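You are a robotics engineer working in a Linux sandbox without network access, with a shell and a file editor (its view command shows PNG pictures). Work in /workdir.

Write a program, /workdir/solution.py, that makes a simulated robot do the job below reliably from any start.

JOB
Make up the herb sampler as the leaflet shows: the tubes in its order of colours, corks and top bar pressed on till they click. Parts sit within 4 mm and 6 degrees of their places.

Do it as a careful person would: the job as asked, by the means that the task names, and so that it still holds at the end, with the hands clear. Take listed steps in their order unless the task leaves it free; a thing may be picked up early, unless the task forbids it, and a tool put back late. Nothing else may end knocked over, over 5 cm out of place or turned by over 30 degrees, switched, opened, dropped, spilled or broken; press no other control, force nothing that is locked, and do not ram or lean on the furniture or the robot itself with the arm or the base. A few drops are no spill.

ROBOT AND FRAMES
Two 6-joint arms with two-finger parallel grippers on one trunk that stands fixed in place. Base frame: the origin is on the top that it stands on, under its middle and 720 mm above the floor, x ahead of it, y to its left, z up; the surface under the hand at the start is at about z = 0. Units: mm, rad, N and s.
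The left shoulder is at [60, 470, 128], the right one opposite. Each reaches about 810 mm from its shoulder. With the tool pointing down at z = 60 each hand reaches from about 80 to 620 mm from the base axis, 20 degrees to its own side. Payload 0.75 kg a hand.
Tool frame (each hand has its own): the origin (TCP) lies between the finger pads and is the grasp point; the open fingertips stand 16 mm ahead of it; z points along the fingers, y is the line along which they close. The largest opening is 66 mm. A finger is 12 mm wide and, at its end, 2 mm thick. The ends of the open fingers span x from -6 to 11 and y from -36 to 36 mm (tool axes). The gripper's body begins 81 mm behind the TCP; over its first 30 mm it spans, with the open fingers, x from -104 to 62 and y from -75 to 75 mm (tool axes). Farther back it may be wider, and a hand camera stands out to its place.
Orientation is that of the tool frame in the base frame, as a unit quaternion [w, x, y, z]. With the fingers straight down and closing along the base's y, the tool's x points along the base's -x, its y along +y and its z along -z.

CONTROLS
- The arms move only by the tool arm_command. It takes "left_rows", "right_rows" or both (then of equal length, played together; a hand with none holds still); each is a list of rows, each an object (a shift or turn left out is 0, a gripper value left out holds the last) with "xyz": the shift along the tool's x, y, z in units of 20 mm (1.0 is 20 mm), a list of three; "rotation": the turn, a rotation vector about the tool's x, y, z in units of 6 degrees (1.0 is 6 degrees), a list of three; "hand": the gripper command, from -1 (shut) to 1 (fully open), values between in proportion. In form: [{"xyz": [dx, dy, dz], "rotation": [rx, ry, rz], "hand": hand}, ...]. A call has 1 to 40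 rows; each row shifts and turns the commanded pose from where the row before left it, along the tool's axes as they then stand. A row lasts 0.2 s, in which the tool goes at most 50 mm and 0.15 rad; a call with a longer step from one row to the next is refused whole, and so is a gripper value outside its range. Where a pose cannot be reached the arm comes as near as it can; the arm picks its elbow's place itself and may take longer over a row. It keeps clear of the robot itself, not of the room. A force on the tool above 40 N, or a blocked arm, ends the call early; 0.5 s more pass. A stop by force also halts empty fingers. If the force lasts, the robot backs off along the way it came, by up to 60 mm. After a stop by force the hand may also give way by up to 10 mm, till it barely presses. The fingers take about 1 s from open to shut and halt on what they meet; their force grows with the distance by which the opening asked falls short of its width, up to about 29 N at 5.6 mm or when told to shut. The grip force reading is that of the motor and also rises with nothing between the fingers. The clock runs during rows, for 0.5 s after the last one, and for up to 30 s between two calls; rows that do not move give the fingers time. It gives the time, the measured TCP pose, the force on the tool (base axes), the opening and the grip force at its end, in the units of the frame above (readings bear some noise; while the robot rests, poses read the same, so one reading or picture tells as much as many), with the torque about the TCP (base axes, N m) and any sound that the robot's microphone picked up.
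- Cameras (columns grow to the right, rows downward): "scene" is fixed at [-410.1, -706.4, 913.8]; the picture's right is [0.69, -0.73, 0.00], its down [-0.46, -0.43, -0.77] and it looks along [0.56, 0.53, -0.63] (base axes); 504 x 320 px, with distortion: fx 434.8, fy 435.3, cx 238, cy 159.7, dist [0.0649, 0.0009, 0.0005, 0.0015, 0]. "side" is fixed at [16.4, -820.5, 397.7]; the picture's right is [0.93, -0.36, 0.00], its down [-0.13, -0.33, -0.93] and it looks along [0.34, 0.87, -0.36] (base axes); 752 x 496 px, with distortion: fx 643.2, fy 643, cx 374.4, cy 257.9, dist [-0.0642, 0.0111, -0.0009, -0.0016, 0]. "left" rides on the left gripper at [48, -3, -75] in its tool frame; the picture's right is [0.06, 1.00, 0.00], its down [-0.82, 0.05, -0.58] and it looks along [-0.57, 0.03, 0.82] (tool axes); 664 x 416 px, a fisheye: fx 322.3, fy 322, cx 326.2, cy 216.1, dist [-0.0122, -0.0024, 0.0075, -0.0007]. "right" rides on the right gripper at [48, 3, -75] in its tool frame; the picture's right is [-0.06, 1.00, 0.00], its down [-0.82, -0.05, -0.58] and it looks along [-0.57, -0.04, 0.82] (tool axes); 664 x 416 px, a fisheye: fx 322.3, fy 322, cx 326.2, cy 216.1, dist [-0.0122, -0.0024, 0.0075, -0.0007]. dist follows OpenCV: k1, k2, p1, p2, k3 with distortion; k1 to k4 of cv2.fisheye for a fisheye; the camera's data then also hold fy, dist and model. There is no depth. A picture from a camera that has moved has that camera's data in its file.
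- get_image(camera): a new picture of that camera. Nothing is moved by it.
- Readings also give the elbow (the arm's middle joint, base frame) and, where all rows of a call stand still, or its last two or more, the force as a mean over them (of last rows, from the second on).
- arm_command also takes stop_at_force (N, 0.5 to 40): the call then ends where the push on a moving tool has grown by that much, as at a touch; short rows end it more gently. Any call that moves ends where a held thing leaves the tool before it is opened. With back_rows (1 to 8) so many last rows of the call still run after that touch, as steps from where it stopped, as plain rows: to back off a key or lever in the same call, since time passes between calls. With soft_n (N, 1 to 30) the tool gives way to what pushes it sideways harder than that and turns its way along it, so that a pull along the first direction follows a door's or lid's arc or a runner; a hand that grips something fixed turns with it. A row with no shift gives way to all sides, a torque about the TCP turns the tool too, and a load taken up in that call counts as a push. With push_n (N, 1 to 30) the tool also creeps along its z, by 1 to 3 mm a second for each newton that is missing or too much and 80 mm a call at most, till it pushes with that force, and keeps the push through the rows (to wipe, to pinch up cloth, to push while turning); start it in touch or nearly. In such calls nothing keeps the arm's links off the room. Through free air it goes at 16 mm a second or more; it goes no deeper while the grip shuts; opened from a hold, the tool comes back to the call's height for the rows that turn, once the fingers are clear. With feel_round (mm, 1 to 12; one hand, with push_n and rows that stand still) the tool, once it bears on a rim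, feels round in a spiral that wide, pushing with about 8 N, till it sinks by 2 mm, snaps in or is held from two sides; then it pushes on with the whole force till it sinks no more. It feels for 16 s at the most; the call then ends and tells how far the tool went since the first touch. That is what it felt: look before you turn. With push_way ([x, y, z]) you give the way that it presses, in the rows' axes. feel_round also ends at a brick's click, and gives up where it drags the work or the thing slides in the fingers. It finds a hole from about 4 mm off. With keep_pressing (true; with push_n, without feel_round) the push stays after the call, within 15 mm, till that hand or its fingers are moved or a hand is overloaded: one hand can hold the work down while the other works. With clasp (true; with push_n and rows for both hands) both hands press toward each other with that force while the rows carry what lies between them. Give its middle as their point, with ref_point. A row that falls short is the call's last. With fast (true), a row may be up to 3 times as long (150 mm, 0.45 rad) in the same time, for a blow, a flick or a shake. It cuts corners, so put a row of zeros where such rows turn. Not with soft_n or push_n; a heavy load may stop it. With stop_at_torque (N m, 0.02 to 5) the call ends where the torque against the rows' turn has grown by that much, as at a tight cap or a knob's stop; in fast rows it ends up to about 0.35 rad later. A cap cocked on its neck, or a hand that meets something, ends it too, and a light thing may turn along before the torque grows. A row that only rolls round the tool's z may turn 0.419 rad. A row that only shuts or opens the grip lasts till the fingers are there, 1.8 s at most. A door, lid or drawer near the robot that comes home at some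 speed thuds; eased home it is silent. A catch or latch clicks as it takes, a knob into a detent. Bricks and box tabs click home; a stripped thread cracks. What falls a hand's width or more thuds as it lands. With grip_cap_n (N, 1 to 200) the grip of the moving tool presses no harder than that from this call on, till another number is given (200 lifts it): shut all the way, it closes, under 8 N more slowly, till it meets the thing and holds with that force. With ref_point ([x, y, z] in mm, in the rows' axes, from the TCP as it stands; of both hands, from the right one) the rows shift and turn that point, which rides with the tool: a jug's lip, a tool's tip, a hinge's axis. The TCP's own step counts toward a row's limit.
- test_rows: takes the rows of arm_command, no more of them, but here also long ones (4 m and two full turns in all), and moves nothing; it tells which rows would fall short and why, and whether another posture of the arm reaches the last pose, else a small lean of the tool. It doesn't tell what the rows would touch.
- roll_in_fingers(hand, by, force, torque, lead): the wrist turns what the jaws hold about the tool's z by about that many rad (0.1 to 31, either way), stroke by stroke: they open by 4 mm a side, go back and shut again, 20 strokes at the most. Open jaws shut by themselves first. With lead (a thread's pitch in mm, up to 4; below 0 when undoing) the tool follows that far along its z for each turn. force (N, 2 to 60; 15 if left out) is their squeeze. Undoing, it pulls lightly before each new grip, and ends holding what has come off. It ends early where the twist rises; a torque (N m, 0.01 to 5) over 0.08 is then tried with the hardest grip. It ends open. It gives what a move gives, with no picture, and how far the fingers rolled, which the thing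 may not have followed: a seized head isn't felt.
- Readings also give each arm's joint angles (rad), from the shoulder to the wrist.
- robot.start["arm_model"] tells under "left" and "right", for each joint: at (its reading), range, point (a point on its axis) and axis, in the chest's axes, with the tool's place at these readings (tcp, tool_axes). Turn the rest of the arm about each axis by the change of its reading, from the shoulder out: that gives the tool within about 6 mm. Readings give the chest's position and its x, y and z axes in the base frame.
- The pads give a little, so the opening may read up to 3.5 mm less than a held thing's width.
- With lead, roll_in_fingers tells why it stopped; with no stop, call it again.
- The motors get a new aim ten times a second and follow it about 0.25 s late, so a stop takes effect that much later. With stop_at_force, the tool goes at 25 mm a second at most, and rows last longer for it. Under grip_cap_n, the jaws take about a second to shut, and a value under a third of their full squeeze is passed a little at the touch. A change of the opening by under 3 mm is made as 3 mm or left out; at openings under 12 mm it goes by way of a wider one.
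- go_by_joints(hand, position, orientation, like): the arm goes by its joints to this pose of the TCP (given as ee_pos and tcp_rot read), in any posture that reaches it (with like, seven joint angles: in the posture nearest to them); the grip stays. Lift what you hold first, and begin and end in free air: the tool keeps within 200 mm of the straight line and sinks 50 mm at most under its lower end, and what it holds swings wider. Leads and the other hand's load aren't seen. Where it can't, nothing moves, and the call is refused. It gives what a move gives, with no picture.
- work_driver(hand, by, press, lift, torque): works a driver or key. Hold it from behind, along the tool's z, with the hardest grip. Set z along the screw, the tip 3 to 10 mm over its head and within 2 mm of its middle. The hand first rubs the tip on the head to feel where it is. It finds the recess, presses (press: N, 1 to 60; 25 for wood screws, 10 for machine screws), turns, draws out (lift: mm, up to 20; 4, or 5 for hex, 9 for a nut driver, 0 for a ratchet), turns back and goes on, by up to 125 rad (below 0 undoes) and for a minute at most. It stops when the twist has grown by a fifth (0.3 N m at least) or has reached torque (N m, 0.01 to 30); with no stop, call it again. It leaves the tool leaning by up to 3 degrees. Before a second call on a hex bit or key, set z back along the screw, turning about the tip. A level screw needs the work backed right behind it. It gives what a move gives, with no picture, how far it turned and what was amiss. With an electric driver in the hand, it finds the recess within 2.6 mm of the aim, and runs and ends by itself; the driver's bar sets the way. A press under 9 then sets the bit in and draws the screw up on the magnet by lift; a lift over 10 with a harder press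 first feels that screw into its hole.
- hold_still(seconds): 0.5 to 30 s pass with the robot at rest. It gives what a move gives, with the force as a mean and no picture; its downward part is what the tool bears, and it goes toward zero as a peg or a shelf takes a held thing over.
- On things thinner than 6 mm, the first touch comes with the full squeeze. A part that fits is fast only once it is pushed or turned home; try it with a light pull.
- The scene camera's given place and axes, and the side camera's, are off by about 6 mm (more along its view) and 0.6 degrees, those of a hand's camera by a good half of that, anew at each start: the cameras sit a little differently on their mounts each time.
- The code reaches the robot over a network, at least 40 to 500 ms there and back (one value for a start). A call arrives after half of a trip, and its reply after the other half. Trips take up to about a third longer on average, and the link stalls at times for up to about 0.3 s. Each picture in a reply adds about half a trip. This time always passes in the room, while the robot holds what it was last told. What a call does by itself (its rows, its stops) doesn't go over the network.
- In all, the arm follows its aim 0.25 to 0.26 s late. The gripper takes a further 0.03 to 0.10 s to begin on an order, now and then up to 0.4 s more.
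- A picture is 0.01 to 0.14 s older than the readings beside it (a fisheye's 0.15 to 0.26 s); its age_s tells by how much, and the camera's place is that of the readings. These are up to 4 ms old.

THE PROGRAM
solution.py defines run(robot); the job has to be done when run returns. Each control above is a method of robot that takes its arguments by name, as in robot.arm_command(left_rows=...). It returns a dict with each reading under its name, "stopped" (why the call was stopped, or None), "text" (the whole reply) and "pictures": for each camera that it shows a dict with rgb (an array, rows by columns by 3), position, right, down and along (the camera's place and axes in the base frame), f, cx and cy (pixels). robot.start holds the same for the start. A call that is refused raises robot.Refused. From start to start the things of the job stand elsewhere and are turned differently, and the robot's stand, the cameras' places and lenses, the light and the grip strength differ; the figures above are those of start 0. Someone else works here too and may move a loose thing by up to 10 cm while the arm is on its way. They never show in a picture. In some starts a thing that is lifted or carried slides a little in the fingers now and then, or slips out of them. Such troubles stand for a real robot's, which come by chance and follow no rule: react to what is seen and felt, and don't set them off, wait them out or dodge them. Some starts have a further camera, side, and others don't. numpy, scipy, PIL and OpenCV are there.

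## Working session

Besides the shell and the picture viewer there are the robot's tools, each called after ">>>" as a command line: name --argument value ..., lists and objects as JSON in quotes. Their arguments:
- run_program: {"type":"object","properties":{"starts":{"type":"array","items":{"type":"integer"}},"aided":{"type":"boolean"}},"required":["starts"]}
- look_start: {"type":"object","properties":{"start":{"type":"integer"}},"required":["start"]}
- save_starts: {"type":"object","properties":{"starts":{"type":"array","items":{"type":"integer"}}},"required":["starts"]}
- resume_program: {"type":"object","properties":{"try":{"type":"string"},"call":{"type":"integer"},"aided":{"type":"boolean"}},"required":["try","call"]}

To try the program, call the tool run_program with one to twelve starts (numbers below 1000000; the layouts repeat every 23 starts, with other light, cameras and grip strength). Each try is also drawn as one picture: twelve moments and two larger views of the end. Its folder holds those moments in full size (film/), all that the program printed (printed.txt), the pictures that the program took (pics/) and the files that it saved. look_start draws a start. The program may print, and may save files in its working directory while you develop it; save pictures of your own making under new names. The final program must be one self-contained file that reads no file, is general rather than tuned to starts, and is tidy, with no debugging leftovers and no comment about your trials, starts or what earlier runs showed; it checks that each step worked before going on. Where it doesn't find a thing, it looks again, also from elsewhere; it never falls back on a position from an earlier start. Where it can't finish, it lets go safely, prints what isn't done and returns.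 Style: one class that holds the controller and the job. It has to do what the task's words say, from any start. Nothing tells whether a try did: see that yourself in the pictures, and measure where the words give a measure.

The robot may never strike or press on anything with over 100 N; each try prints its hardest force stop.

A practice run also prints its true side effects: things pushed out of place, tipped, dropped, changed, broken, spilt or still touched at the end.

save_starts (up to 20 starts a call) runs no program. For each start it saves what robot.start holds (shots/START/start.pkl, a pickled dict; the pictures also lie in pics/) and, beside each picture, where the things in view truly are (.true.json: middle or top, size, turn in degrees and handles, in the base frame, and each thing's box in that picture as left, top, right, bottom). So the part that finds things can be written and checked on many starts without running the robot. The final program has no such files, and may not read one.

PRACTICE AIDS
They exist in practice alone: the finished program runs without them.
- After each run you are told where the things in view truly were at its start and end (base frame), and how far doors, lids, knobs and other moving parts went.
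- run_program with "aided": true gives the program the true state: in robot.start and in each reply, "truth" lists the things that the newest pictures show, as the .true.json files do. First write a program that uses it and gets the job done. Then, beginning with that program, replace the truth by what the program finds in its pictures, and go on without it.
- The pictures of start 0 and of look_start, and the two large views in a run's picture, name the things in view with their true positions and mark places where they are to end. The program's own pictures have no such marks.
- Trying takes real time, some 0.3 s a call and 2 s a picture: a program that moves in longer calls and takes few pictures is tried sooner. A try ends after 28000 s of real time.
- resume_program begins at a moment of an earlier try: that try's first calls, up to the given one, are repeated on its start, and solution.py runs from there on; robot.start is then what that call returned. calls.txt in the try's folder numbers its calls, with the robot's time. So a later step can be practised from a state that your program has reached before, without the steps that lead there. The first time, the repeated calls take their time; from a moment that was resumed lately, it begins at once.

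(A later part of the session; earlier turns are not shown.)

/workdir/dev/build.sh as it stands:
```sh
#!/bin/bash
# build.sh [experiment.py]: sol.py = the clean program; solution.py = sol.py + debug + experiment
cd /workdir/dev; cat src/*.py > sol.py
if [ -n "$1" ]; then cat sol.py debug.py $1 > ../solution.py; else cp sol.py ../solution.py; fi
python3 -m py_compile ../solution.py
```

```bash
cd /workdir/dev; ./build.sh; sed -n 1,330p ../solution.py
```

```text
"""Makes up the herb sampler: six tubes in the leaflet's order, six corks, the top bar.

The hand cameras do all the measuring. Outlines of the known parts are fitted to the edges in
their pictures, and every sighting of the stand also calibrates the arm that took it.
Lengths are in mm and angles in rad; a pose is a 4 x 4 matrix in the base frame.
"""
from itertools import chain, product
from types import SimpleNamespace

import cv2
import numpy as np
from scipy import ndimage
from scipy.optimize import linear_sum_assignment
from scipy.spatial.transform import Rotation


# The kit. Each part has its origin in the middle of its underside and its z upward.
STAND_HALF, STAND_FOOT, STAND_TOP = (152.0, 40.0), 2.5, 40.0
STAND_PLAY = np.diag(np.square([0.5, 0.5, 0.7, 0.0025, 0.0025, 0.002]))
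HOLES, HOLE_RADIUS, HOLE_FLOOR = 42.0 * (np.arange(6) - 2.5), 12.6, 10.0
POST_X, POST_RADIUS, POST_TOP = 138.0, 7.0, 134.0
PEG_RADIUS, PEG_TOP = 4.0, 146.0
TUBE_LENGTH, TUBE_BORE, HERB_TOP = 110.0, 10.7, 97.0
SLEEVE, SLEEVE_RADIUS = (44.0, 84.0), 12.7
PLUG_LENGTH, PLUG_RADIUS, PLUG_END = 11.0, 10.1, 8.35
CORK_HEIGHT, CORK_RADIUS = 22.8, 13.45
CORK_SEAT = HOLE_FLOOR + TUBE_LENGTH - PLUG_LENGTH
# How a cork rests on the level, and how with one end on the edge of the board.
CORK_TILTS, CORK_PROPPED = np.radians([0, 68, 92, 180]), np.radians([50, 110])
BAR_HALF, BAR_HEIGHT = (152.0, 15.0), 16.0
TRAY_FLOOR, BLOCK_HALF = 6.0, np.array([85.0, 55.0, 13.0])
# How a fallen tube may rest: on what level, with what tilt and toward where.
TUBE_RESTS = [(z, 0, 0) for z in (0, TRAY_FLOOR, HOLE_FLOOR, 2 * BLOCK_HALF[2], STAND_TOP)]
TUBE_RESTS += product((0, 2 * BLOCK_HALF[2], STAND_TOP), [np.pi / 2], np.radians(np.arange(0, 360, 12)))
TUBE_RESTS += product([TRAY_FLOOR], np.radians([25, 45, 70, 112]), np.radians(np.arange(0, 360, 15)))
TABLE = (30, -540), (550, 1140)
# The leaflet leans away along its x. LEAFLET_ROW are the first and last sleeve of its finished picture.
LEAFLET_LENGTH, LEAFLET_WIDTH, LEAFLET_SLOPE = 328.0, 420.0, np.radians(54)
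LEAFLET_ROW = np.array([(48.0, 65.0, 66.0), (40.0, -20.0, 55.0)])

# The robot.
JOINTS = [0, 1, 3, 4, 5, 6]
FINE_JOINTS = [1, 3, 4, 5]
STIFFNESS = np.array([43.0, 265.0, 227.0, 10.0, 37.0, 10.4]) * 1000
SURPLUS = 0.01
WRIST_REACH, ELBOW_FOLD = 596.0, 2.8
FULL_OPENING = 66.0
PAD, TIP = np.array([3.5, 0.0, 10.5]), np.array([7.0, 0.0, 15.8])
CAMERA, CLEAR_SIGHT = np.array([48.0, 0.0, -75.0]), np.array([-0.24, 0.0, 0.97])
FINGER_EDGES = (((12.6, 10.6, -4.2), (8.4, 2.4, 15.8), 14),
                ((8.4, 0.0, 15.8), (-1.2, 0.0, 15.8), 6),
                ((-1.2, 0.0, 15.8), (-16.0, 4.1, -24.2), 20))
FINGER_BORDER = np.array([(-40, 11, -72), (-16, 4.1, -24.2), (-1.2, 0, 15.8), (8.4, 0, 15.8),
                          (8.4, 2.4, 15.8), (15, 16, -17), (21, 20, -30), (22, 60, -32), (22, 200, -32)])
# Balls (x, y, z, radius) that fill a shut finger, and the rest of the hand.
FINGER_BALLS = np.array([(1, 1.5, 14, 2.2), (6.5, 1.5, 14, 2.2), (-1, 3.5, 6, 3.5), (8, 3.5, 6, 3.5),
                         (-3, 6.5, -5, 5), (9.5, 6.5, -5, 5), (-6, 10.5, -18, 7), (12.5, 10.5, -18, 7),
                         (-8, 15, -33, 9.5), (17, 15, -33, 9.5), (-9, 17, -50, 10.5), (8, 17, -50, 10.5),
                         (26, 17, -50, 10.5), (-3, 17, -66, 10), (18, 17, -66, 10)])
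HAND_BALLS = np.array([(x, y, -88, 15) for x in (-10, 17) for y in np.linspace(-62, 62, 9)]
                      + [(46, 0, -81, 16), (-45, 0, -112, 20), (-86, 6, -109, 20), (-86, -6, -109, 20),
                         (-75, 0, -135, 25), (0, 0, -135, 40), (0, 0, -190, 45)])
POLE = (60.0, 0.0), 42.0
BODY_MARGIN, CLUTTER_HEIGHT = 8.0, 38.0
# Grips to choose from; how much wider than a part the fingers open, and how far it is first lifted.
LEANS, ROLLS = np.radians([-48, -42, -34, -22, -10, 0, 10, 18, 26, 34, 42, 50]), np.radians([0, -7, 7, -13, 13])
TAKE, LET_GO, LIFT = 19.0, 13.0, 36.0
STEEPEST = 0.95
PRESSES = (5, 10, 14, 18, 21, 24, 26, 28)
# Where the left hand looks from: x, y, z, facing and lean (degrees). The right hand's are mirrored.
PARKING = (290, 370, 240, 0, 0)
STAND_VIEWS = ((250, 90, 250, 0, 0), (310, 150, 220, -50, 0), (200, 50, 200, -10, 15), (250, 250, 240, -10, 0))
LEAFLET_VIEWS = ((370, 60, 200, 0, 40), (250, 90, 250, 0, 0), (370, 190, 200, 0, 40),
                 (320, 10, 200, -15, 35), (330, 300, 200, -10, 35))
TABLE_VIEWS = ((310, 330, 250, 0, 0), (250, 350, 230, 0, 15), (380, 210, 220, 0, 0), (300, 440, 230, -40, 10),
               (380, 350, 220, -20, 0), (260, 230, 230, 30, 10), (310, 150, 220, -50, 0), (250, 90, 250, 0, 0),
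               (370, 40, 210, -10, 22), (190, 230, 230, -30, 0), (190, 90, 230, -70, 0), (430, 150, 210, -80, 10))
# The same in the stand's frame, for watching the top bar.
BAR_VIEWS = ((150, 65, 235, 0, 22), (180, 70, 235, -12, 24), (210, 75, 240, -25, 25), (200, 110, 230, -20, 32))
# Looks at the stand: at which of its x, with what facing and lean, and from how far.
GAZES = ((40, 0, 3, 260), (0, -15, 25, 280), (60, -50, 5, 250), (90, 25, 15, 240), (110, -25, 30, 260),
         (30, -75, 15, 250), (100, -35, 12, 240), (130, 0, 22, 250), (140, -60, 25, 260), (70, -5, 35, 300))
UP = np.array([0.0, 0.0, 1.0])


class Trouble(Exception):
    """A step did not work."""


class NoWay(Trouble):
    """A hand cannot get to a pose; it has not moved."""


# ---------------------------------------------------------------- poses

def unit(v):
    return v / (np.linalg.norm(v, axis=-1, keepdims=True) + 1e-12)


def turn(vector):
    return cv2.Rodrigues(np.array(vector, float))[0]


def make_pose(position=(0, 0, 0), rotation=np.eye(3)):
    pose = np.eye(4)
    pose[:3, :3], pose[:3, 3] = rotation, position
    return pose


def level_pose(x, y, z, yaw=0.0):
    return make_pose((x, y, z), turn(yaw * UP))


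def inverse(pose):
    return make_pose(-pose[:3, :3].T @ pose[:3, 3], pose[:3, :3].T)


def apply(pose, points):
    return np.asarray(points, float) @ pose[:3, :3].T + pose[:3, 3]


def nudge(pose, step):
    """The pose shifted by step[:3] and turned about its origin by step[3:], in outer axes."""
    return make_pose(pose[:3, 3] + step[:3], turn(step[3:]) @ pose[:3, :3])


def shifted(pose, shift):
    return make_pose(pose[:3, 3] + shift, pose[:3, :3])


def gap(to, start):
    """The step with which nudge takes one pose to another."""
    rotation = Rotation.from_matrix(to[:3, :3] @ start[:3, :3].T).as_rotvec()
    return np.r_[to[:3, 3] - start[:3, 3], rotation]


def heading(vector):
    return float(np.arctan2(vector[1], vector[0]))


def direction(angle):
    return np.array([np.cos(angle), np.sin(angle), 0.0])


def wrapped(angle):
    return (angle + np.pi) % (2 * np.pi) - np.pi


def tool_axes(facing, lean=0.0, roll=0.0):
    """Fingers down, the camera looking toward `facing`, the fingertips leant that way by `lean`."""
    flip = np.diag([-1.0, 1.0, -1.0])
    return turn(facing * UP) @ turn((roll, 0, 0)) @ turn((0, -lean, 0)) @ flip


def spread(*sigmas):
    return np.diag(np.square(np.array(sigmas, float)))


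def lever(origin, point):
    """Turns a step about `origin` into the same step about `point`."""
    return np.block([[np.eye(3), np.cross(np.eye(3), point - origin).T], [np.zeros((3, 3)), np.eye(3)]])


def play(pose, frame, *sigmas):
    """The covariance of a part's step when it has this much play in the axes of `frame`."""
    link = lever(frame[:3, 3], pose[:3, 3]) @ np.kron(np.eye(2), frame[:3, :3])
    return link @ spread(*sigmas) @ link.T


def distance_to(points, solids):
    """From each point to the nearest solid: (pose of its middle, half sizes, rounding of its sides)."""
    nearest, columns = np.inf, np.reshape(points, (-1, 3)).T.copy()
    for pose, half, rounding in solids:
        x, y, z = abs(pose[:3, :3].T @ (columns - pose[:3, 3:])) - half[:, None]
        side = np.sqrt(x.clip(0) ** 2 + y.clip(0) ** 2) - rounding + np.maximum(x, y).clip(None, 0)
        outside = np.sqrt(side.clip(0) ** 2 + z.clip(0) ** 2)
        nearest = np.minimum(nearest, outside + np.maximum(side, z).clip(None, 0))
    return np.broadcast_to(nearest, columns.shape[1:]).reshape(points.shape[:-1]).copy()


# ---------------------------------------------------------------- arm kinematics

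def forward(arm, q):
    """The tool's pose at these joint angles, and its Jacobian."""
    rotation, offset, axes, points = np.eye(3), np.zeros(3), [], []
    for axis, point, angle in zip(arm.axes, arm.points, q - arm.at):
        axes.append(rotation @ axis)
        points.append(rotation @ point + offset)
        rotation = rotation @ turn(axis * angle)
        offset = points[-1] - rotation @ point
    pose = make_pose(offset, rotation) @ arm.tool
    return pose, np.c_[np.cross(axes, pose[:3, 3] - points), axes].T


def stretch(arm, pose):
    """How far the wrist is from the shoulder."""
    return np.linalg.norm(apply(pose, arm.wrist) - arm.points[1])


def twist(arm, pose):
    """How far the hand faces to the left of the line from the shoulder."""
    return wrapped(heading(pose[:3, 1]) - np.pi / 2 - heading(pose[:3, 3] - arm.points[1]))


def lean_of(pose):
    return float(np.arctan2(-pose[2, 0], -pose[2, 2]))


def backed(pose, distance):
    return shifted(pose, -distance * pose[:3, 2])


def lookout(arm, place):
    x, y, z, facing, lean = place
    return make_pose((x, arm.side * y, z), tool_axes(arm.side * np.radians(facing), np.radians(lean)))


def gaze(arm, point, facing, lean, distance):
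    """The tool pose whose camera sees a point clear of the fingers; degrees, mirrored for the right hand."""
    axes = tool_axes(arm.side * np.radians(facing), np.radians(lean))
    return make_pose(point - axes @ (CAMERA + distance * CLEAR_SIGHT), axes)


def trace(arm, start, goal, speed, ease=True):
    """The poses of a straight move, `speed` mm apart at the most, that starts and ends gently."""
    swing = wrapped(heading(goal[:3, 3] - arm.points[1]) - heading(start[:3, 3] - arm.points[1]))
    yaw = twist(arm, goal) - twist(arm, start) + swing
    step = gap(make_pose(goal[:3, 3], turn(-yaw * UP) @ goal[:3, :3]), start)
    length = max(np.linalg.norm(step[:3]) / speed, (np.linalg.norm(step[3:]) + abs(yaw)) / min(0.125, speed / 120))
    rows = np.arange(int(length + (3.2 if ease else 1)))
    paces = np.minimum(1, np.minimum((rows + 1) / 2, 0.15 * 2.4 ** np.minimum(rows[::-1], 3))) ** ease
    return [nudge(nudge(start, part * step), np.r_[0, 0, 0, 0, 0, part * yaw])
            for part in np.cumsum(paces) / paces.sum()]


def follow(arm, poses, q=None, reserve=0.1):
    """Joint angles along a chain of poses, or None.

    The reserve keeps the wrist bent by so much, and the forearm clear of the pole between the arms.
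    """
    if q is None:
        q = arm.at.copy()
        q[0] += arm.axes[0, 2] * (heading(poses[0][:3, 3] - arm.points[1]) - heading(arm.tool[:3, 3] - arm.points[1]))
        q[5] += arm.axes[5, 2] * (twist(arm, poses[0]) - twist(arm, arm.tool))
    angles = []
    for pose in poses:
        x, y, _ = apply(pose, arm.wrist) - (*POLE[0], 0)
        if stretch(arm, pose) > WRIST_REACH + 4 or arm.side * y < 0 and x < 250 * reserve:
            return None
        q = solve_joints(arm, pose, q)
        if q is None or (q < arm.limits[0] + 0.08).any() or (q > arm.limits[1] - 0.08).any() or q[4] < reserve:
            return None
        angles.append(q)
    return angles


def solve_joints(arm, pose, q):
    """The joint angles next to q that give this pose, or None."""
    q = np.array(q, float)
    for _ in range(40):
        here, jacobian = forward(arm, q)
        step = np.linalg.lstsq(jacobian, gap(pose, here), rcond=None)[0]
        q += step / max(1.0, abs(step).max() / 0.3)
        if abs(step).max() < 2e-3:
            return q
    return None


def friction_band(arm, pose):
    """Middle and half width of the lead that each joint's aim needs before the joint slides."""
    radius = np.linalg.norm(apply(pose, 0.7 * arm.wrist)[:2] - arm.points[1][:2])
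    middle = np.array([0.0, -0.048 * radius, -5.5, 0.0, 1.0, 0.0])
    half = np.array([3.0, 7.0 + 0.019 * radius, 6.5, 2.5, 4.0, 3.0])
    return middle / 1000, half / 1000


# ---------------------------------------------------------------- pictures

def project(lens, points):
    """Pixels of points in a fisheye camera's frame."""
    radius = np.hypot(points[..., 0], points[..., 1]) + 1e-9
    angle = np.arctan2(radius, points[..., 2])
    scale = angle * np.polyval(lens.bend, angle * angle) / radius
    return lens.centre + lens.focal * points[..., :2] * scale[..., None]


def pixels_of(view, points):
    return project(view.lens, apply(inverse(view.pose), points))


def rays_of(view, pixels):
    """Unit directions, in the base frame, in which these pixels look."""
    flat = (np.atleast_2d(pixels) - view.lens.centre) / view.lens.focal
    angle = bent = np.linalg.norm(flat, axis=1)
    for _ in range(6):
        angle = bent / np.polyval(view.lens.bend, angle * angle)
    return np.c_[np.sin(angle)[:, None] * unit(flat), np.cos(angle)] @ view.pose[:3, :3].T


def on_level(view, pixels, z):
    rays, eye = rays_of(view, pixels), view.pose[:3, 3]
    return eye + rays * ((z - eye[2]) / np.minimum(rays[:, 2], -1e-3))[:, None]


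def sample(image, pixels):
    grid = pixels.reshape(len(pixels), -1, 2).astype(np.float32)
    values = cv2.remap(image, grid, None, cv2.INTER_LINEAR)
    return values.reshape(pixels.shape[:-1] + image.shape[2:])


def top_view(view, z, corner, size, cell):
    """Grid points on the level z and the pixels that show them."""
    x, y = np.meshgrid(*(c + np.arange(0, s, cell) for c, s in zip(corner, size)), indexing="ij")
    points = np.dstack([x, y, np.full_like(x, z, dtype=float)])
    return points, pixels_of(view, points)


def behind(points, eye, rods):
    """Which points are hidden from the eye by one of the rods (end, end, radius)."""
    hidden, sight = np.zeros(len(points), bool), points - eye
    for start, end, radius in rods:
        axis, offset = end - start, start - eye
        along = np.full(len(points), 0.5)
        for _ in range(4):
            part = ((offset + along[:, None] * axis) * sight).sum(1) / (sight * sight).sum(1)
            nearest = np.clip(part, 0, 1)[:, None] * sight - offset
            along = np.clip(nearest @ axis / (axis @ axis), 0, 1)
        hidden |= np.linalg.norm(nearest - along[:, None] * axis, axis=1) < radius
    return hidden
```

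```bash
cd /workdir/dev; sed -n 330,780p ../solution.py
```

```text
# ---------------------------------------------------------------- outlines
# An outline is an array of rows (point, tangent) in the frame of its part, as seen from `eye`.

def line(start, end, count):
    start, end = np.array(start, float), np.array(end, float)
    steps = (np.arange(count)[:, None] + 0.5) / count
    return np.c_[start + steps * (end - start), np.tile(unit(end - start), (count, 1))]


def ring(centre, radius, count):
    angles = 2 * np.pi * np.arange(count) / count
    cos, sin, zero = np.cos(angles), np.sin(angles), np.zeros(count)
    return np.c_[centre + radius * np.c_[cos, sin, zero], -sin, cos, zero]


def arc(middle, z, radius, span, count):
    """Part of a level ring about the z axis, `span` to either side of the heading `middle`."""
    angles = middle + np.linspace(-span, span, count)
    cos, sin, zero = np.cos(angles), np.sin(angles), np.zeros(count)
    return np.c_[radius * cos, radius * sin, zero + z, -sin, cos, zero]


def flanks(eye, x, low, high, count):
    """The two sides of an upright cone at (x, 0); low and high are each (z, radius)."""
    to_eye = eye[:2] - (x, 0)
    radius = low[1] + (high[1] - low[1]) * (eye[2] - low[0]) / (high[0] - low[0])
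    if np.linalg.norm(to_eye) < 1.15 * abs(radius):
        return np.zeros((0, 6))
    half = np.arccos(radius / np.linalg.norm(to_eye))
    sides = [direction(heading(to_eye) + sign * half) for sign in (1, -1)]
    return np.vstack([line((x, 0, low[0]) + low[1] * side, (x, 0, high[0]) + high[1] * side, count)
                      for side in sides])


def box_outline(eye, half, bottom, top, spacing):
    corners = np.array([(1, -1), (1, 1), (-1, 1), (-1, -1), (1, -1)]) * half
    edges = []
    for start, end in zip(corners, corners[1:]):
        count = max(4, int(np.linalg.norm(end - start) / spacing))
        edges.append(line((*start, top), (*end, top), count))
        middle = (start + end) / 2
        if unit(middle) @ unit(eye - (*middle, top))[:2] > 0.3:
            edges.append(line((*start, bottom), (*end, bottom), count // 2))
    return np.vstack(edges)


def stand_outline(eye):
    parts = [box_outline(eye, STAND_HALF, STAND_FOOT, STAND_TOP, 7)]
    parts += [ring((x, 0, STAND_TOP), HOLE_RADIUS, 20) for x in HOLES]
    for x in (-POST_X, POST_X):
        parts.append(flanks(eye, x, (STAND_TOP + 6, POST_RADIUS), (POST_TOP - 4, POST_RADIUS), 12))
        parts.append(flanks(eye, x, (POST_TOP + 4, PEG_RADIUS), (PEG_TOP - 2, PEG_RADIUS), 3))
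    return np.vstack(parts)


def tube_outline(eye):
    near, (low, high) = heading(eye), SLEEVE
    return np.vstack([flanks(eye, 0, (low + 2, SLEEVE_RADIUS), (high - 2, SLEEVE_RADIUS), 14),
                      arc(near, low, SLEEVE_RADIUS, 1.2, 16), arc(near, high, SLEEVE_RADIUS, 1.2, 16),
                      arc(near, TUBE_LENGTH, TUBE_BORE, 0.9, 12)])


def cork_outline(eye):
    outline = np.vstack([
        ring((0, 0, 0), PLUG_END, 24), flanks(eye, 0, (2.5, PLUG_RADIUS), (10, PLUG_RADIUS), 5),
        ring((0, 0, PLUG_LENGTH), CORK_RADIUS, 36), ring((0, 0, CORK_HEIGHT), CORK_RADIUS, 36),
        flanks(eye, 0, (PLUG_LENGTH + 1, CORK_RADIUS), (CORK_HEIGHT - 1, CORK_RADIUS), 5)])
    sight = outline[:, None, :3] + unit(eye - outline[:, :3])[:, None] * np.arange(1, 26)[:, None]
    radius = np.interp(sight[..., 2], [0, 2, PLUG_LENGTH, PLUG_LENGTH + 0.01, CORK_HEIGHT],
                       [PLUG_END, PLUG_RADIUS, PLUG_RADIUS, CORK_RADIUS, CORK_RADIUS], 0, 0)
    return outline[(np.hypot(sight[..., 0], sight[..., 1]) > radius - 0.3).all(1)]


def bar_outline(eye):
    ends = [line((x, -13, BAR_HEIGHT), (x, 13, BAR_HEIGHT), 6) for x in (-BAR_HALF[0], BAR_HALF[0])]
    holes = [ring((x, 0, BAR_HEIGHT), PEG_RADIUS, 12) for x in (-POST_X, POST_X)]
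    return np.vstack([box_outline(eye, BAR_HALF, 0.5, BAR_HEIGHT, 6), *ends, *holes])


def finger_outline(opening):
    edges = []
    for side in (1, -1):
        for *ends, count in FINGER_EDGES:
            start, end = ((np.array(ends) + (0, opening / 2, 0)) * (1, side, 1))[::side]
            edges.append(line(start + 0.1 * (end - start), end - 0.1 * (end - start), count))
    return np.vstack(edges)


def in_picture(view, pose, outline):
    """The outline's points in the camera's frame, their pixels and the normals there."""
    to_camera = inverse(view.pose) @ pose
    points = apply(to_camera, outline[:, :3])
    pixels = project(view.lens, points)
    along = unit(project(view.lens, points + 0.1 * outline[:, 3:] @ to_camera[:3, :3].T) - pixels)
    return points, pixels, along[:, ::-1] * (1, -1)


def find_edges(view, pixels, normals, width):
    """Along each normal, the offset of the most likely edge and whether there is one."""
    offsets = np.arange(-width - 1, width + 1.01, 0.5)
    spots = pixels[:, None] + offsets[:, None] * normals[:, None]
    along = (normals[:, ::-1] * (1, -1))[:, None]
    profile = sum(sample(view.smooth, spots + k * along) for k in (-1, 0, 1)) / 3
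    slope = np.linalg.norm(profile[:, 2:] - profile[:, :-2], axis=2)
    before, at, after = slope[:, :-2], slope[:, 1:-1], slope[:, 2:]
    offsets = offsets[2:-2]
    ridges = (at >= before) & (at >= after) & (at > view.grain)
    score = np.sqrt(at) * ridges * np.exp(-0.5 * (offsets / (0.9 * width)) ** 2)
    best = np.arange(len(pixels)), score.argmax(1)
    curve = np.minimum(before[best] - 2 * at[best] + after[best], -1e-9)
    return offsets[best[1]] + 0.25 * (before[best] - after[best]) / curve, score[best] > 0


def fit(view, shape, guess, prior, widths, rods=(), start=None, noise=1.0):
    """Fits a part's outline to a picture. The prior is the covariance of the step from `guess`."""
    pose, stiffness = guess if start is None else start, np.linalg.inv(prior)
    eye, axes = view.pose[:3, 3], view.pose[:3, :3]
    result = SimpleNamespace(pose=guess, doubt=prior, hits=0, share=0.0)
    for width in widths:
        outline = shape(apply(inverse(pose), eye))
        _, pixels, normals = in_picture(view, pose, outline)
        seen = sample(view.clear, pixels) > 0.9
        seen &= ~behind(apply(pose, outline[:, :3]), eye, rods)
        if seen.sum() < 8:
            return result
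        outline, pixels, normals = outline[seen], pixels[seen], normals[seen]
        offsets, found = find_edges(view, pixels, normals, width)
        edges = pixels + offsets[:, None] * normals
        for _ in range(3):
            points, pixels, _ = in_picture(view, pose, outline)
            misses = ((edges - pixels) * normals).sum(1)
            moved = project(view.lens, points + 0.01 * axes[:, None]) - pixels
            slopes = (moved * normals).sum(2).T / 0.01
            slopes = np.c_[slopes, np.cross(outline[:, :3] @ pose[:3, :3].T, slopes)]
            weights = found / (1 + (misses / max(0.5, width / 4)) ** 2) / noise ** 2
            doubt = np.linalg.inv(slopes.T * weights @ slopes + stiffness)
            pose = nudge(pose, doubt @ (slopes.T * weights @ misses - stiffness @ gap(pose, guess)))
    hits = int((found & (abs(misses) < 0.9)).sum())
    return SimpleNamespace(pose=pose, doubt=doubt, hits=hits, share=hits / len(found))


def merit(found):
    """How good a cork's fit is. One on its head also fits as a lower one that stands upright, so it counts more."""
    return found.share * min(found.hits, 40) * (1.2 if tilt_of(found.pose) > 3 and found.share > 0.8 else 1)


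def best_placing(evidence, patches, yaws, cell):
    """Where on a top view a pattern of patches (x, y, half sizes, weight) collects most evidence."""
    reach = int(max(np.hypot(abs(x) + a, abs(y) + b) for x, y, a, b, _ in patches) / cell) + 1
    grid = cell * np.mgrid[-reach:reach + 1, -reach:reach + 1]
    best = (-np.inf,)
    for yaw in yaws:
        u, v = np.tensordot(turn(-yaw * UP)[:2, :2], grid, 1)
        pattern = np.zeros(u.shape, np.float32)
        for x, y, a, b, weight in patches:
            pattern[(abs(u - x) <= a) & (abs(v - y) <= b)] = weight
        score = cv2.filter2D(evidence, -1, pattern, borderType=cv2.BORDER_CONSTANT)
        index = np.unravel_index(score.argmax(), score.shape)
        best = max(best, (score[index] / abs(pattern).sum(), index, yaw))
    return best


def peaks(score, size, least, most):
    """Indices of the highest local maxima."""
    found = np.argwhere((score == ndimage.maximum_filter(score, size)) & (score > least))
    return sorted(map(tuple, found), key=lambda index: -score[index])[:most]


def hue_gap(one, other):
    return abs(wrapped(heading(one) - heading(other)))


# ---------------------------------------------------------------- the loose parts
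# width: what the gripper reads on it; grip: the height at which it is held; depth: how far it goes in;
# rise: how high over its seat it is brought; steepest: the hand's greatest lean there; wring: how far it
# may be twisted to ease it in; turns: in how many ways round it fits; lies: its tilt on its side;
# shadow, balls: its bulk.

TUBE = SimpleNamespace(
    name="tube", outline=tube_outline, half=np.array([0, 0, TUBE_LENGTH / 2]), rounding=SLEEVE_RADIUS,
    width=24.0, grip=98.0, depth=STAND_TOP - HOLE_FLOOR, rise=52, steepest=0.8, wring=0.1, turns=24,
    lies=np.pi / 2, shadow=14.5, balls=np.array([(0, 0, z, SLEEVE_RADIUS) for z in range(10, 101, 15)]))
CORK = SimpleNamespace(
    name="cork", outline=cork_outline, half=np.array([0, 0, CORK_HEIGHT / 2]), rounding=CORK_RADIUS,
    width=26.0, grip=17.0, depth=PLUG_LENGTH, rise=30, steepest=0.48, wring=0.13, turns=24,
    lies=CORK_TILTS[2], shadow=15.0, balls=np.array([(0, 0, 10.0, 11.0), (0, 0, 14.0, 14.0)]))
BAR = SimpleNamespace(
    name="top bar", outline=bar_outline, half=np.array([*BAR_HALF, BAR_HEIGHT / 2]), rounding=0.0,
    width=29.0, grip=10.0, depth=PEG_TOP - POST_TOP, rise=30, steepest=0.5, wring=0.02, turns=2,
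    shadow=18.0, balls=np.array([(x, y, 8, 8) for x in range(-144, 145, 12) for y in (-7, 7)]))


def make_place(kind, name, x, z, colour=None):
    """A place in the stand's frame. It is filled once its part is in it, and done once that is checked."""
    return SimpleNamespace(kind=kind, name=name, seat=level_pose(x, 0, z), colour=colour,
                           filled=False, presses=0, done=False)


def middle_of(kind, pose):
    return apply(pose, kind.half * UP)


def tilt_of(pose):
    return float(np.arccos(np.clip(pose[2, 2], -1, 1)))


def leaning(pose):
    """Whether a tube neither stands nor lies."""
    return 0.15 < abs(pose[2, 2]) < 0.98


def lowest(kind, pose):
    """The height of the lowest point of a tube or cork."""
    rims = ((0, PLUG_END), (PLUG_LENGTH, CORK_RADIUS)) if kind is CORK else ((0, kind.rounding),)
    return min(apply(pose, z * UP)[2] - radius * np.sin(tilt_of(pose))
               for z, radius in (*rims, (2 * kind.half[2], kind.rounding)))


def resting(kind, spot, level, tilt=0.0, toward=0.0):
    """The pose of a part whose middle is over `spot` and whose top is tilted toward a heading."""
    pose = make_pose(rotation=turn(toward * UP) @ turn((0, tilt, 0)))
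    return shifted(pose, np.r_[spot[:2] - middle_of(kind, pose)[:2], level - lowest(kind, pose)])


def solid_of(kind, pose):
    return pose @ make_pose(kind.half * UP), kind.half, kind.rounding


def spins(pose, count=24):
    """A pose and the same turned about its own z, in equal steps."""
    return [pose @ level_pose(0, 0, 0, 2 * np.pi * k / count) for k in range(count)]


def hand_balls(opening):
    finger = FINGER_BALLS + (0, opening / 2, 0, 0)
    return np.vstack([finger, finger * (1, -1, 1, 1), HAND_BALLS])


def room(poses, balls, solids, margin):
    """For each tool pose, the least distance from the balls to the solids and, but for fingers, the table.

    The body of the hand strays farther than the fingers do, so a margin is taken off its distance.
    """
    poses, fingers = np.array(poses), 2 * len(FINGER_BALLS)
    points = balls[:, :3] @ poses[..., :3, :3].swapaxes(-1, -2) + poses[..., None, :3, 3]
    distances = distance_to(points, solids)
    distances[..., fingers:fingers + len(HAND_BALLS)] -= margin
    distances[..., fingers:] = np.minimum(distances[..., fingers:], points[..., fingers:, 2] - TRAY_FLOOR)
    return (distances - balls[:, 3]).min(-1)
class HerbSampler:
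    """The controller of both arms, what they have seen, and the job."""

    def __init__(self, robot):
        self.robot = robot
        self.reading = robot.start
        self.left, self.right = self.make_arm("left", 1, 0), self.make_arm("right", -1, 12)
        self.arms = self.left, self.right
        # Per arm six joint offsets and six of the camera's mount; then the stand's x, y and yaw.
        self.state = np.zeros(27)
        self.state[[2, 14, 26]] = 0.014, 0.014, np.pi / 2
        per_arm = [0.012, 0.008, 0.01, 0.025, 0.025, 0.05, 3, 3, 5, 0.005, 0.005, 0.005]
        self.doubt = spread(*per_arm, *per_arm, 100, 100, 1)
        self.random = np.random.default_rng(0)
        # The loose parts that are known, the places to fill, other things to keep clear of,
        # and where the corks stood on their board.
        self.parts, self.places, self.fixtures, self.board = [], [], {}, []
        # The stretch of y in which parts were seen, and the votes for the side of the label plate.
        self.span, self.plate = (0, 0), 0
        # The part last reached for, and the point where one went missing.
        self.recent, self.lost = None, None
        # Whether the stand has to be looked for, and whether it has been found during this step.
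        self.stand_lost, self.stand_sure = True, False
        self.clicked, self.setbacks, self.margin = False, 0, BODY_MARGIN

    # ------------------------------------------------------------ moving

    def make_arm(self, name, side, first):
        start = self.robot.start
        model, chest = start["arm_model"][name], np.array(start["chest position"], float)
        axes = Rotation.from_matrix(np.transpose(model["tool_axes"])).as_matrix()
        arm = SimpleNamespace(
            name=name, side=side, offsets=slice(first, first + 6),
            mounting=slice(first + 6, first + 12), at=np.array(model["at"])[JOINTS],
            limits=np.array(model["range"])[JOINTS].T, axes=unit(np.array(model["axis"])[JOINTS]),
            points=np.array(model["point"])[JOINTS] + chest,
            tool=make_pose(chest + model["tcp"], axes), trim=np.zeros((2, 6)),
            mount=None, grey=None, load=None)
        arm.wrist, arm.limits[1, 2] = apply(inverse(arm.tool), arm.points[4]), ELBOW_FOLD
        arm.aim = self.read_pose(arm)
        return arm

    def call(self, control, **arguments):
        """Uses one of the robot's controls, listens for a click and minds what the hands hold."""
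        try:
            self.reading = control(**arguments)
        except self.robot.Refused as refusal:
            raise NoWay(f"the robot refuses: {refusal}") from refusal
        self.clicked |= "snap" in self.reading["text"]
        for arm in self.arms if self.reading.get("stopped") else ():
            arm.aim = self.read_pose(arm)
        for arm in self.arms:
            if arm.load and self.opening(arm) < arm.load.width - 7:
                name, arm.load, self.lost = arm.load.kind.name, None, self.pose(arm)[:3, 3]
                raise Trouble(f"the {name} has slipped out of the fingers")
        if self.reading.get("stopped"):
            raise Trouble(self.reading["stopped"])

    def read_pose(self, arm):
        w, *xyz = self.reading[arm.name + "_tcp_rot"]
        return make_pose(self.reading[arm.name + "_ee_pos"], Rotation.from_quat([*xyz, w]).as_matrix())

    def opening(self, arm):
        return self.reading[arm.name + "_opening"]

    def joints(self, arm):
        """The true joint angles: those of the read pose plus the calibrated offsets."""
        coarse = np.array(self.reading[arm.name + "_joint angles"])[JOINTS]
        fine = solve_joints(arm, self.read_pose(arm), coarse)
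        return (coarse if fine is None else fine) + self.state[arm.offsets]

    def pose(self, arm):
        return forward(arm, self.joints(arm))[0]

    def anchor(self, arm):
        """Makes the arm's aim known again, by ordering it to where it is."""
        here = self.read_pose(arm)
        middle, _ = friction_band(arm, here)
        aim = forward(arm, self.joints(arm) - self.state[arm.offsets] + middle)[0]
        *xyz, w = Rotation.from_matrix(aim[:3, :3]).as_quat()
        believed, arm.aim = arm.aim, aim
        try:
            self.call(self.robot.go_by_joints, hand=arm.name, position=aim[:3, 3].tolist(),
                      orientation=[float(v) for v in (w, *xyz)], like=self.reading[arm.name + "_joint angles"])
        except NoWay:
            arm.aim = believed

    def send(self, arm, aims, opening=None):
        """Plays a chain of aims as rows."""
        rows = []
        for aim in aims:
            step = gap(aim, arm.aim)
            parts = int(max(np.linalg.norm(step[:3]) / 49, np.linalg.norm(step[3:]) / 0.149)) + 1
            for _ in range(parts):
                local = step.reshape(2, 3) @ arm.aim[:3, :3] / parts
                rows.append({"xyz": (local[0] / 20).tolist(),
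                             "rotation": (np.degrees(local[1]) / 6).tolist()})
                arm.aim = nudge(arm.aim, step / parts)
        if opening is not None:
            rows[0]["hand"] = 2 * opening / FULL_OPENING - 1
        for first in range(0, len(rows), 40):
            self.call(self.robot.arm_command, **{arm.name + "_rows": rows[first:first + 40]})

    def move(self, arm, *goals, speed=32.0, opening=None, free=True):
        """Goes through the goals in straight lines, each joint's aim led across its friction band."""
        first = self.joints(arm)
        poses = [pose for leg in zip((self.pose(arm), *goals), goals) for pose in trace(arm, *leg, speed)]
        angles = follow(arm, poses, first)
        if angles is None:
            raise NoWay(f"the {arm.name} arm does not reach {goals[-1][:3, 3].round()}")
        aims, way, turning_point = [], np.zeros(6), first
        for pose, q in zip(poses, angles):
            way = np.where(abs(q - turning_point) > 6e-4, np.sign(q - turning_point), way)
            turning_point = np.where(way * (q - turning_point) > 0, q, turning_point)
            middle, half = friction_band(arm, pose)
            lead = way * half + np.where(way > 0, arm.trim[1], np.where(way < 0, arm.trim[0], 0))
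            aims.append(forward(arm, q - self.state[arm.offsets] + middle + lead)[0])
        rest = forward(arm, q - self.state[arm.offsets] + middle + arm.trim.mean(0))[0]
        self.send(arm, aims + [aims[-1], rest], opening)
        if free:
            miss = np.clip(q - self.joints(arm), -0.006, 0.006)
            arm.trim = np.clip(arm.trim + 0.3 * miss * [way < 0, way > 0], -0.012, 0.012)

    def aimed(self, arm):
        """The joint angles to which the motors are pulling."""
        q = solve_joints(arm, arm.aim, self.joints(arm))
        if q is None:
            raise Trouble(f"the {arm.name} arm is overstretched")
        return q + self.state[arm.offsets]

    def lead(self, arm, *angles):
        """Aims the motors at each set of joint angles in turn, and waits for the last."""
        aims = [forward(arm, q - self.state[arm.offsets])[0] for q in angles]
        self.send(arm, aims + aims[-1:])

    def miss(self, arm, point, goal):
        """What a point of the tool lacks of where the goal pose has it, in x, y, z, and the tool in yaw."""
        here = self.pose(arm)
        return np.r_[apply(goal, point) - apply(here, point), gap(goal, here)[5]]

    def fine_step(self, arm, point, change):
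        """The turns of the shoulder and the light wrist joints that make this change of x, y, z and yaw."""
        here, jacobian = forward(arm, self.joints(arm))
        link, step = lever(here[:3, 3], apply(here, point)) @ jacobian, np.zeros(6)
        step[FINE_JOINTS] = np.linalg.solve(link[[0, 1, 2, 5]][:, FINE_JOINTS], change)
        return step

    def ease(self, arm, point, goal):
        """Takes a point of the tool a short way. Friction holds the waist and elbow, so it does not wander."""
        miss, (middle, half) = self.miss(arm, point, goal), friction_band(arm, goal)
        miss[2] *= abs(miss[2]) > 1.0
        rest, down = self.joints(arm) + middle + arm.trim.mean(0), -np.sign(miss[2])
        aim = np.clip(self.aimed(arm), rest - half - SURPLUS, rest + half + SURPLUS)
        aim[1] += down * max(0, half[1] - down * (aim - rest)[1])
        rows = int(np.linalg.norm(miss) / 2) + 2
        self.lead(arm, *np.linspace(aim, aim + self.fine_step(arm, point, miss), rows)[1:])

    def settle(self, arm, point, goal, within):
        for _ in range(6):
            miss = self.miss(arm, point, goal)
            if np.hypot(*miss[:2]) < within and abs(miss[2]) < 2 and abs(miss[3]) < within / 100:
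                return
            self.ease(arm, point, goal)

    def wring(self, arm, point, angle):
        """Twists the tool to and fro about the upright through a point of it, and keeps pushing as it did."""
        aim, step = self.aimed(arm), self.fine_step(arm, point, (0, 0, 0, angle))
        self.lead(arm, *(aim + part * step for part in (1, 0, -1, 0) * 2))

    def set_opening(self, arm, opening):
        self.send(arm, [arm.aim], opening)

    def lower(self, arm, most):
        """Sinks until something bears the hand up, by `most` at the most."""
        goal = self.pose(arm)
        for _ in range(int(most / 6)):
            goal = shifted(goal, -6 * UP)
            self.move(arm, goal, speed=4, free=False)
            if self.pose(arm)[2, 3] - goal[2, 3] > 4.5:
                return

    def press(self, arm, point, floor):
        """Bears straight down with a point of the tool, harder and harder, until it clicks or passes `floor`.

        Each soft joint is led as far as the force bends it, and the shoulder across its friction too.
        """
        here, jacobian = forward(arm, self.joints(arm))
        give = -(lever(here[:3, 3], apply(here, point)) @ jacobian)[2] / STIFFNESS
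        middle, half = friction_band(arm, here)
        free, drift = self.aimed(arm), np.zeros(4)
        for force in PRESSES:
            free += self.fine_step(arm, point, drift * (1, 1, 0, 0))
            free[1] = (self.joints(arm) + middle + half + arm.trim[1])[1]
            self.lead(arm, *np.linspace(self.aimed(arm), free + force * give, 4)[1:])
            drift = self.miss(arm, point, here)
            if self.clicked or np.hypot(*drift[:2]) > 6 or apply(self.pose(arm), point)[2] < floor:
                break
        free[1] -= 2 * half[1]
        self.lead(arm, *np.linspace(free + force * give, free, 4))
```

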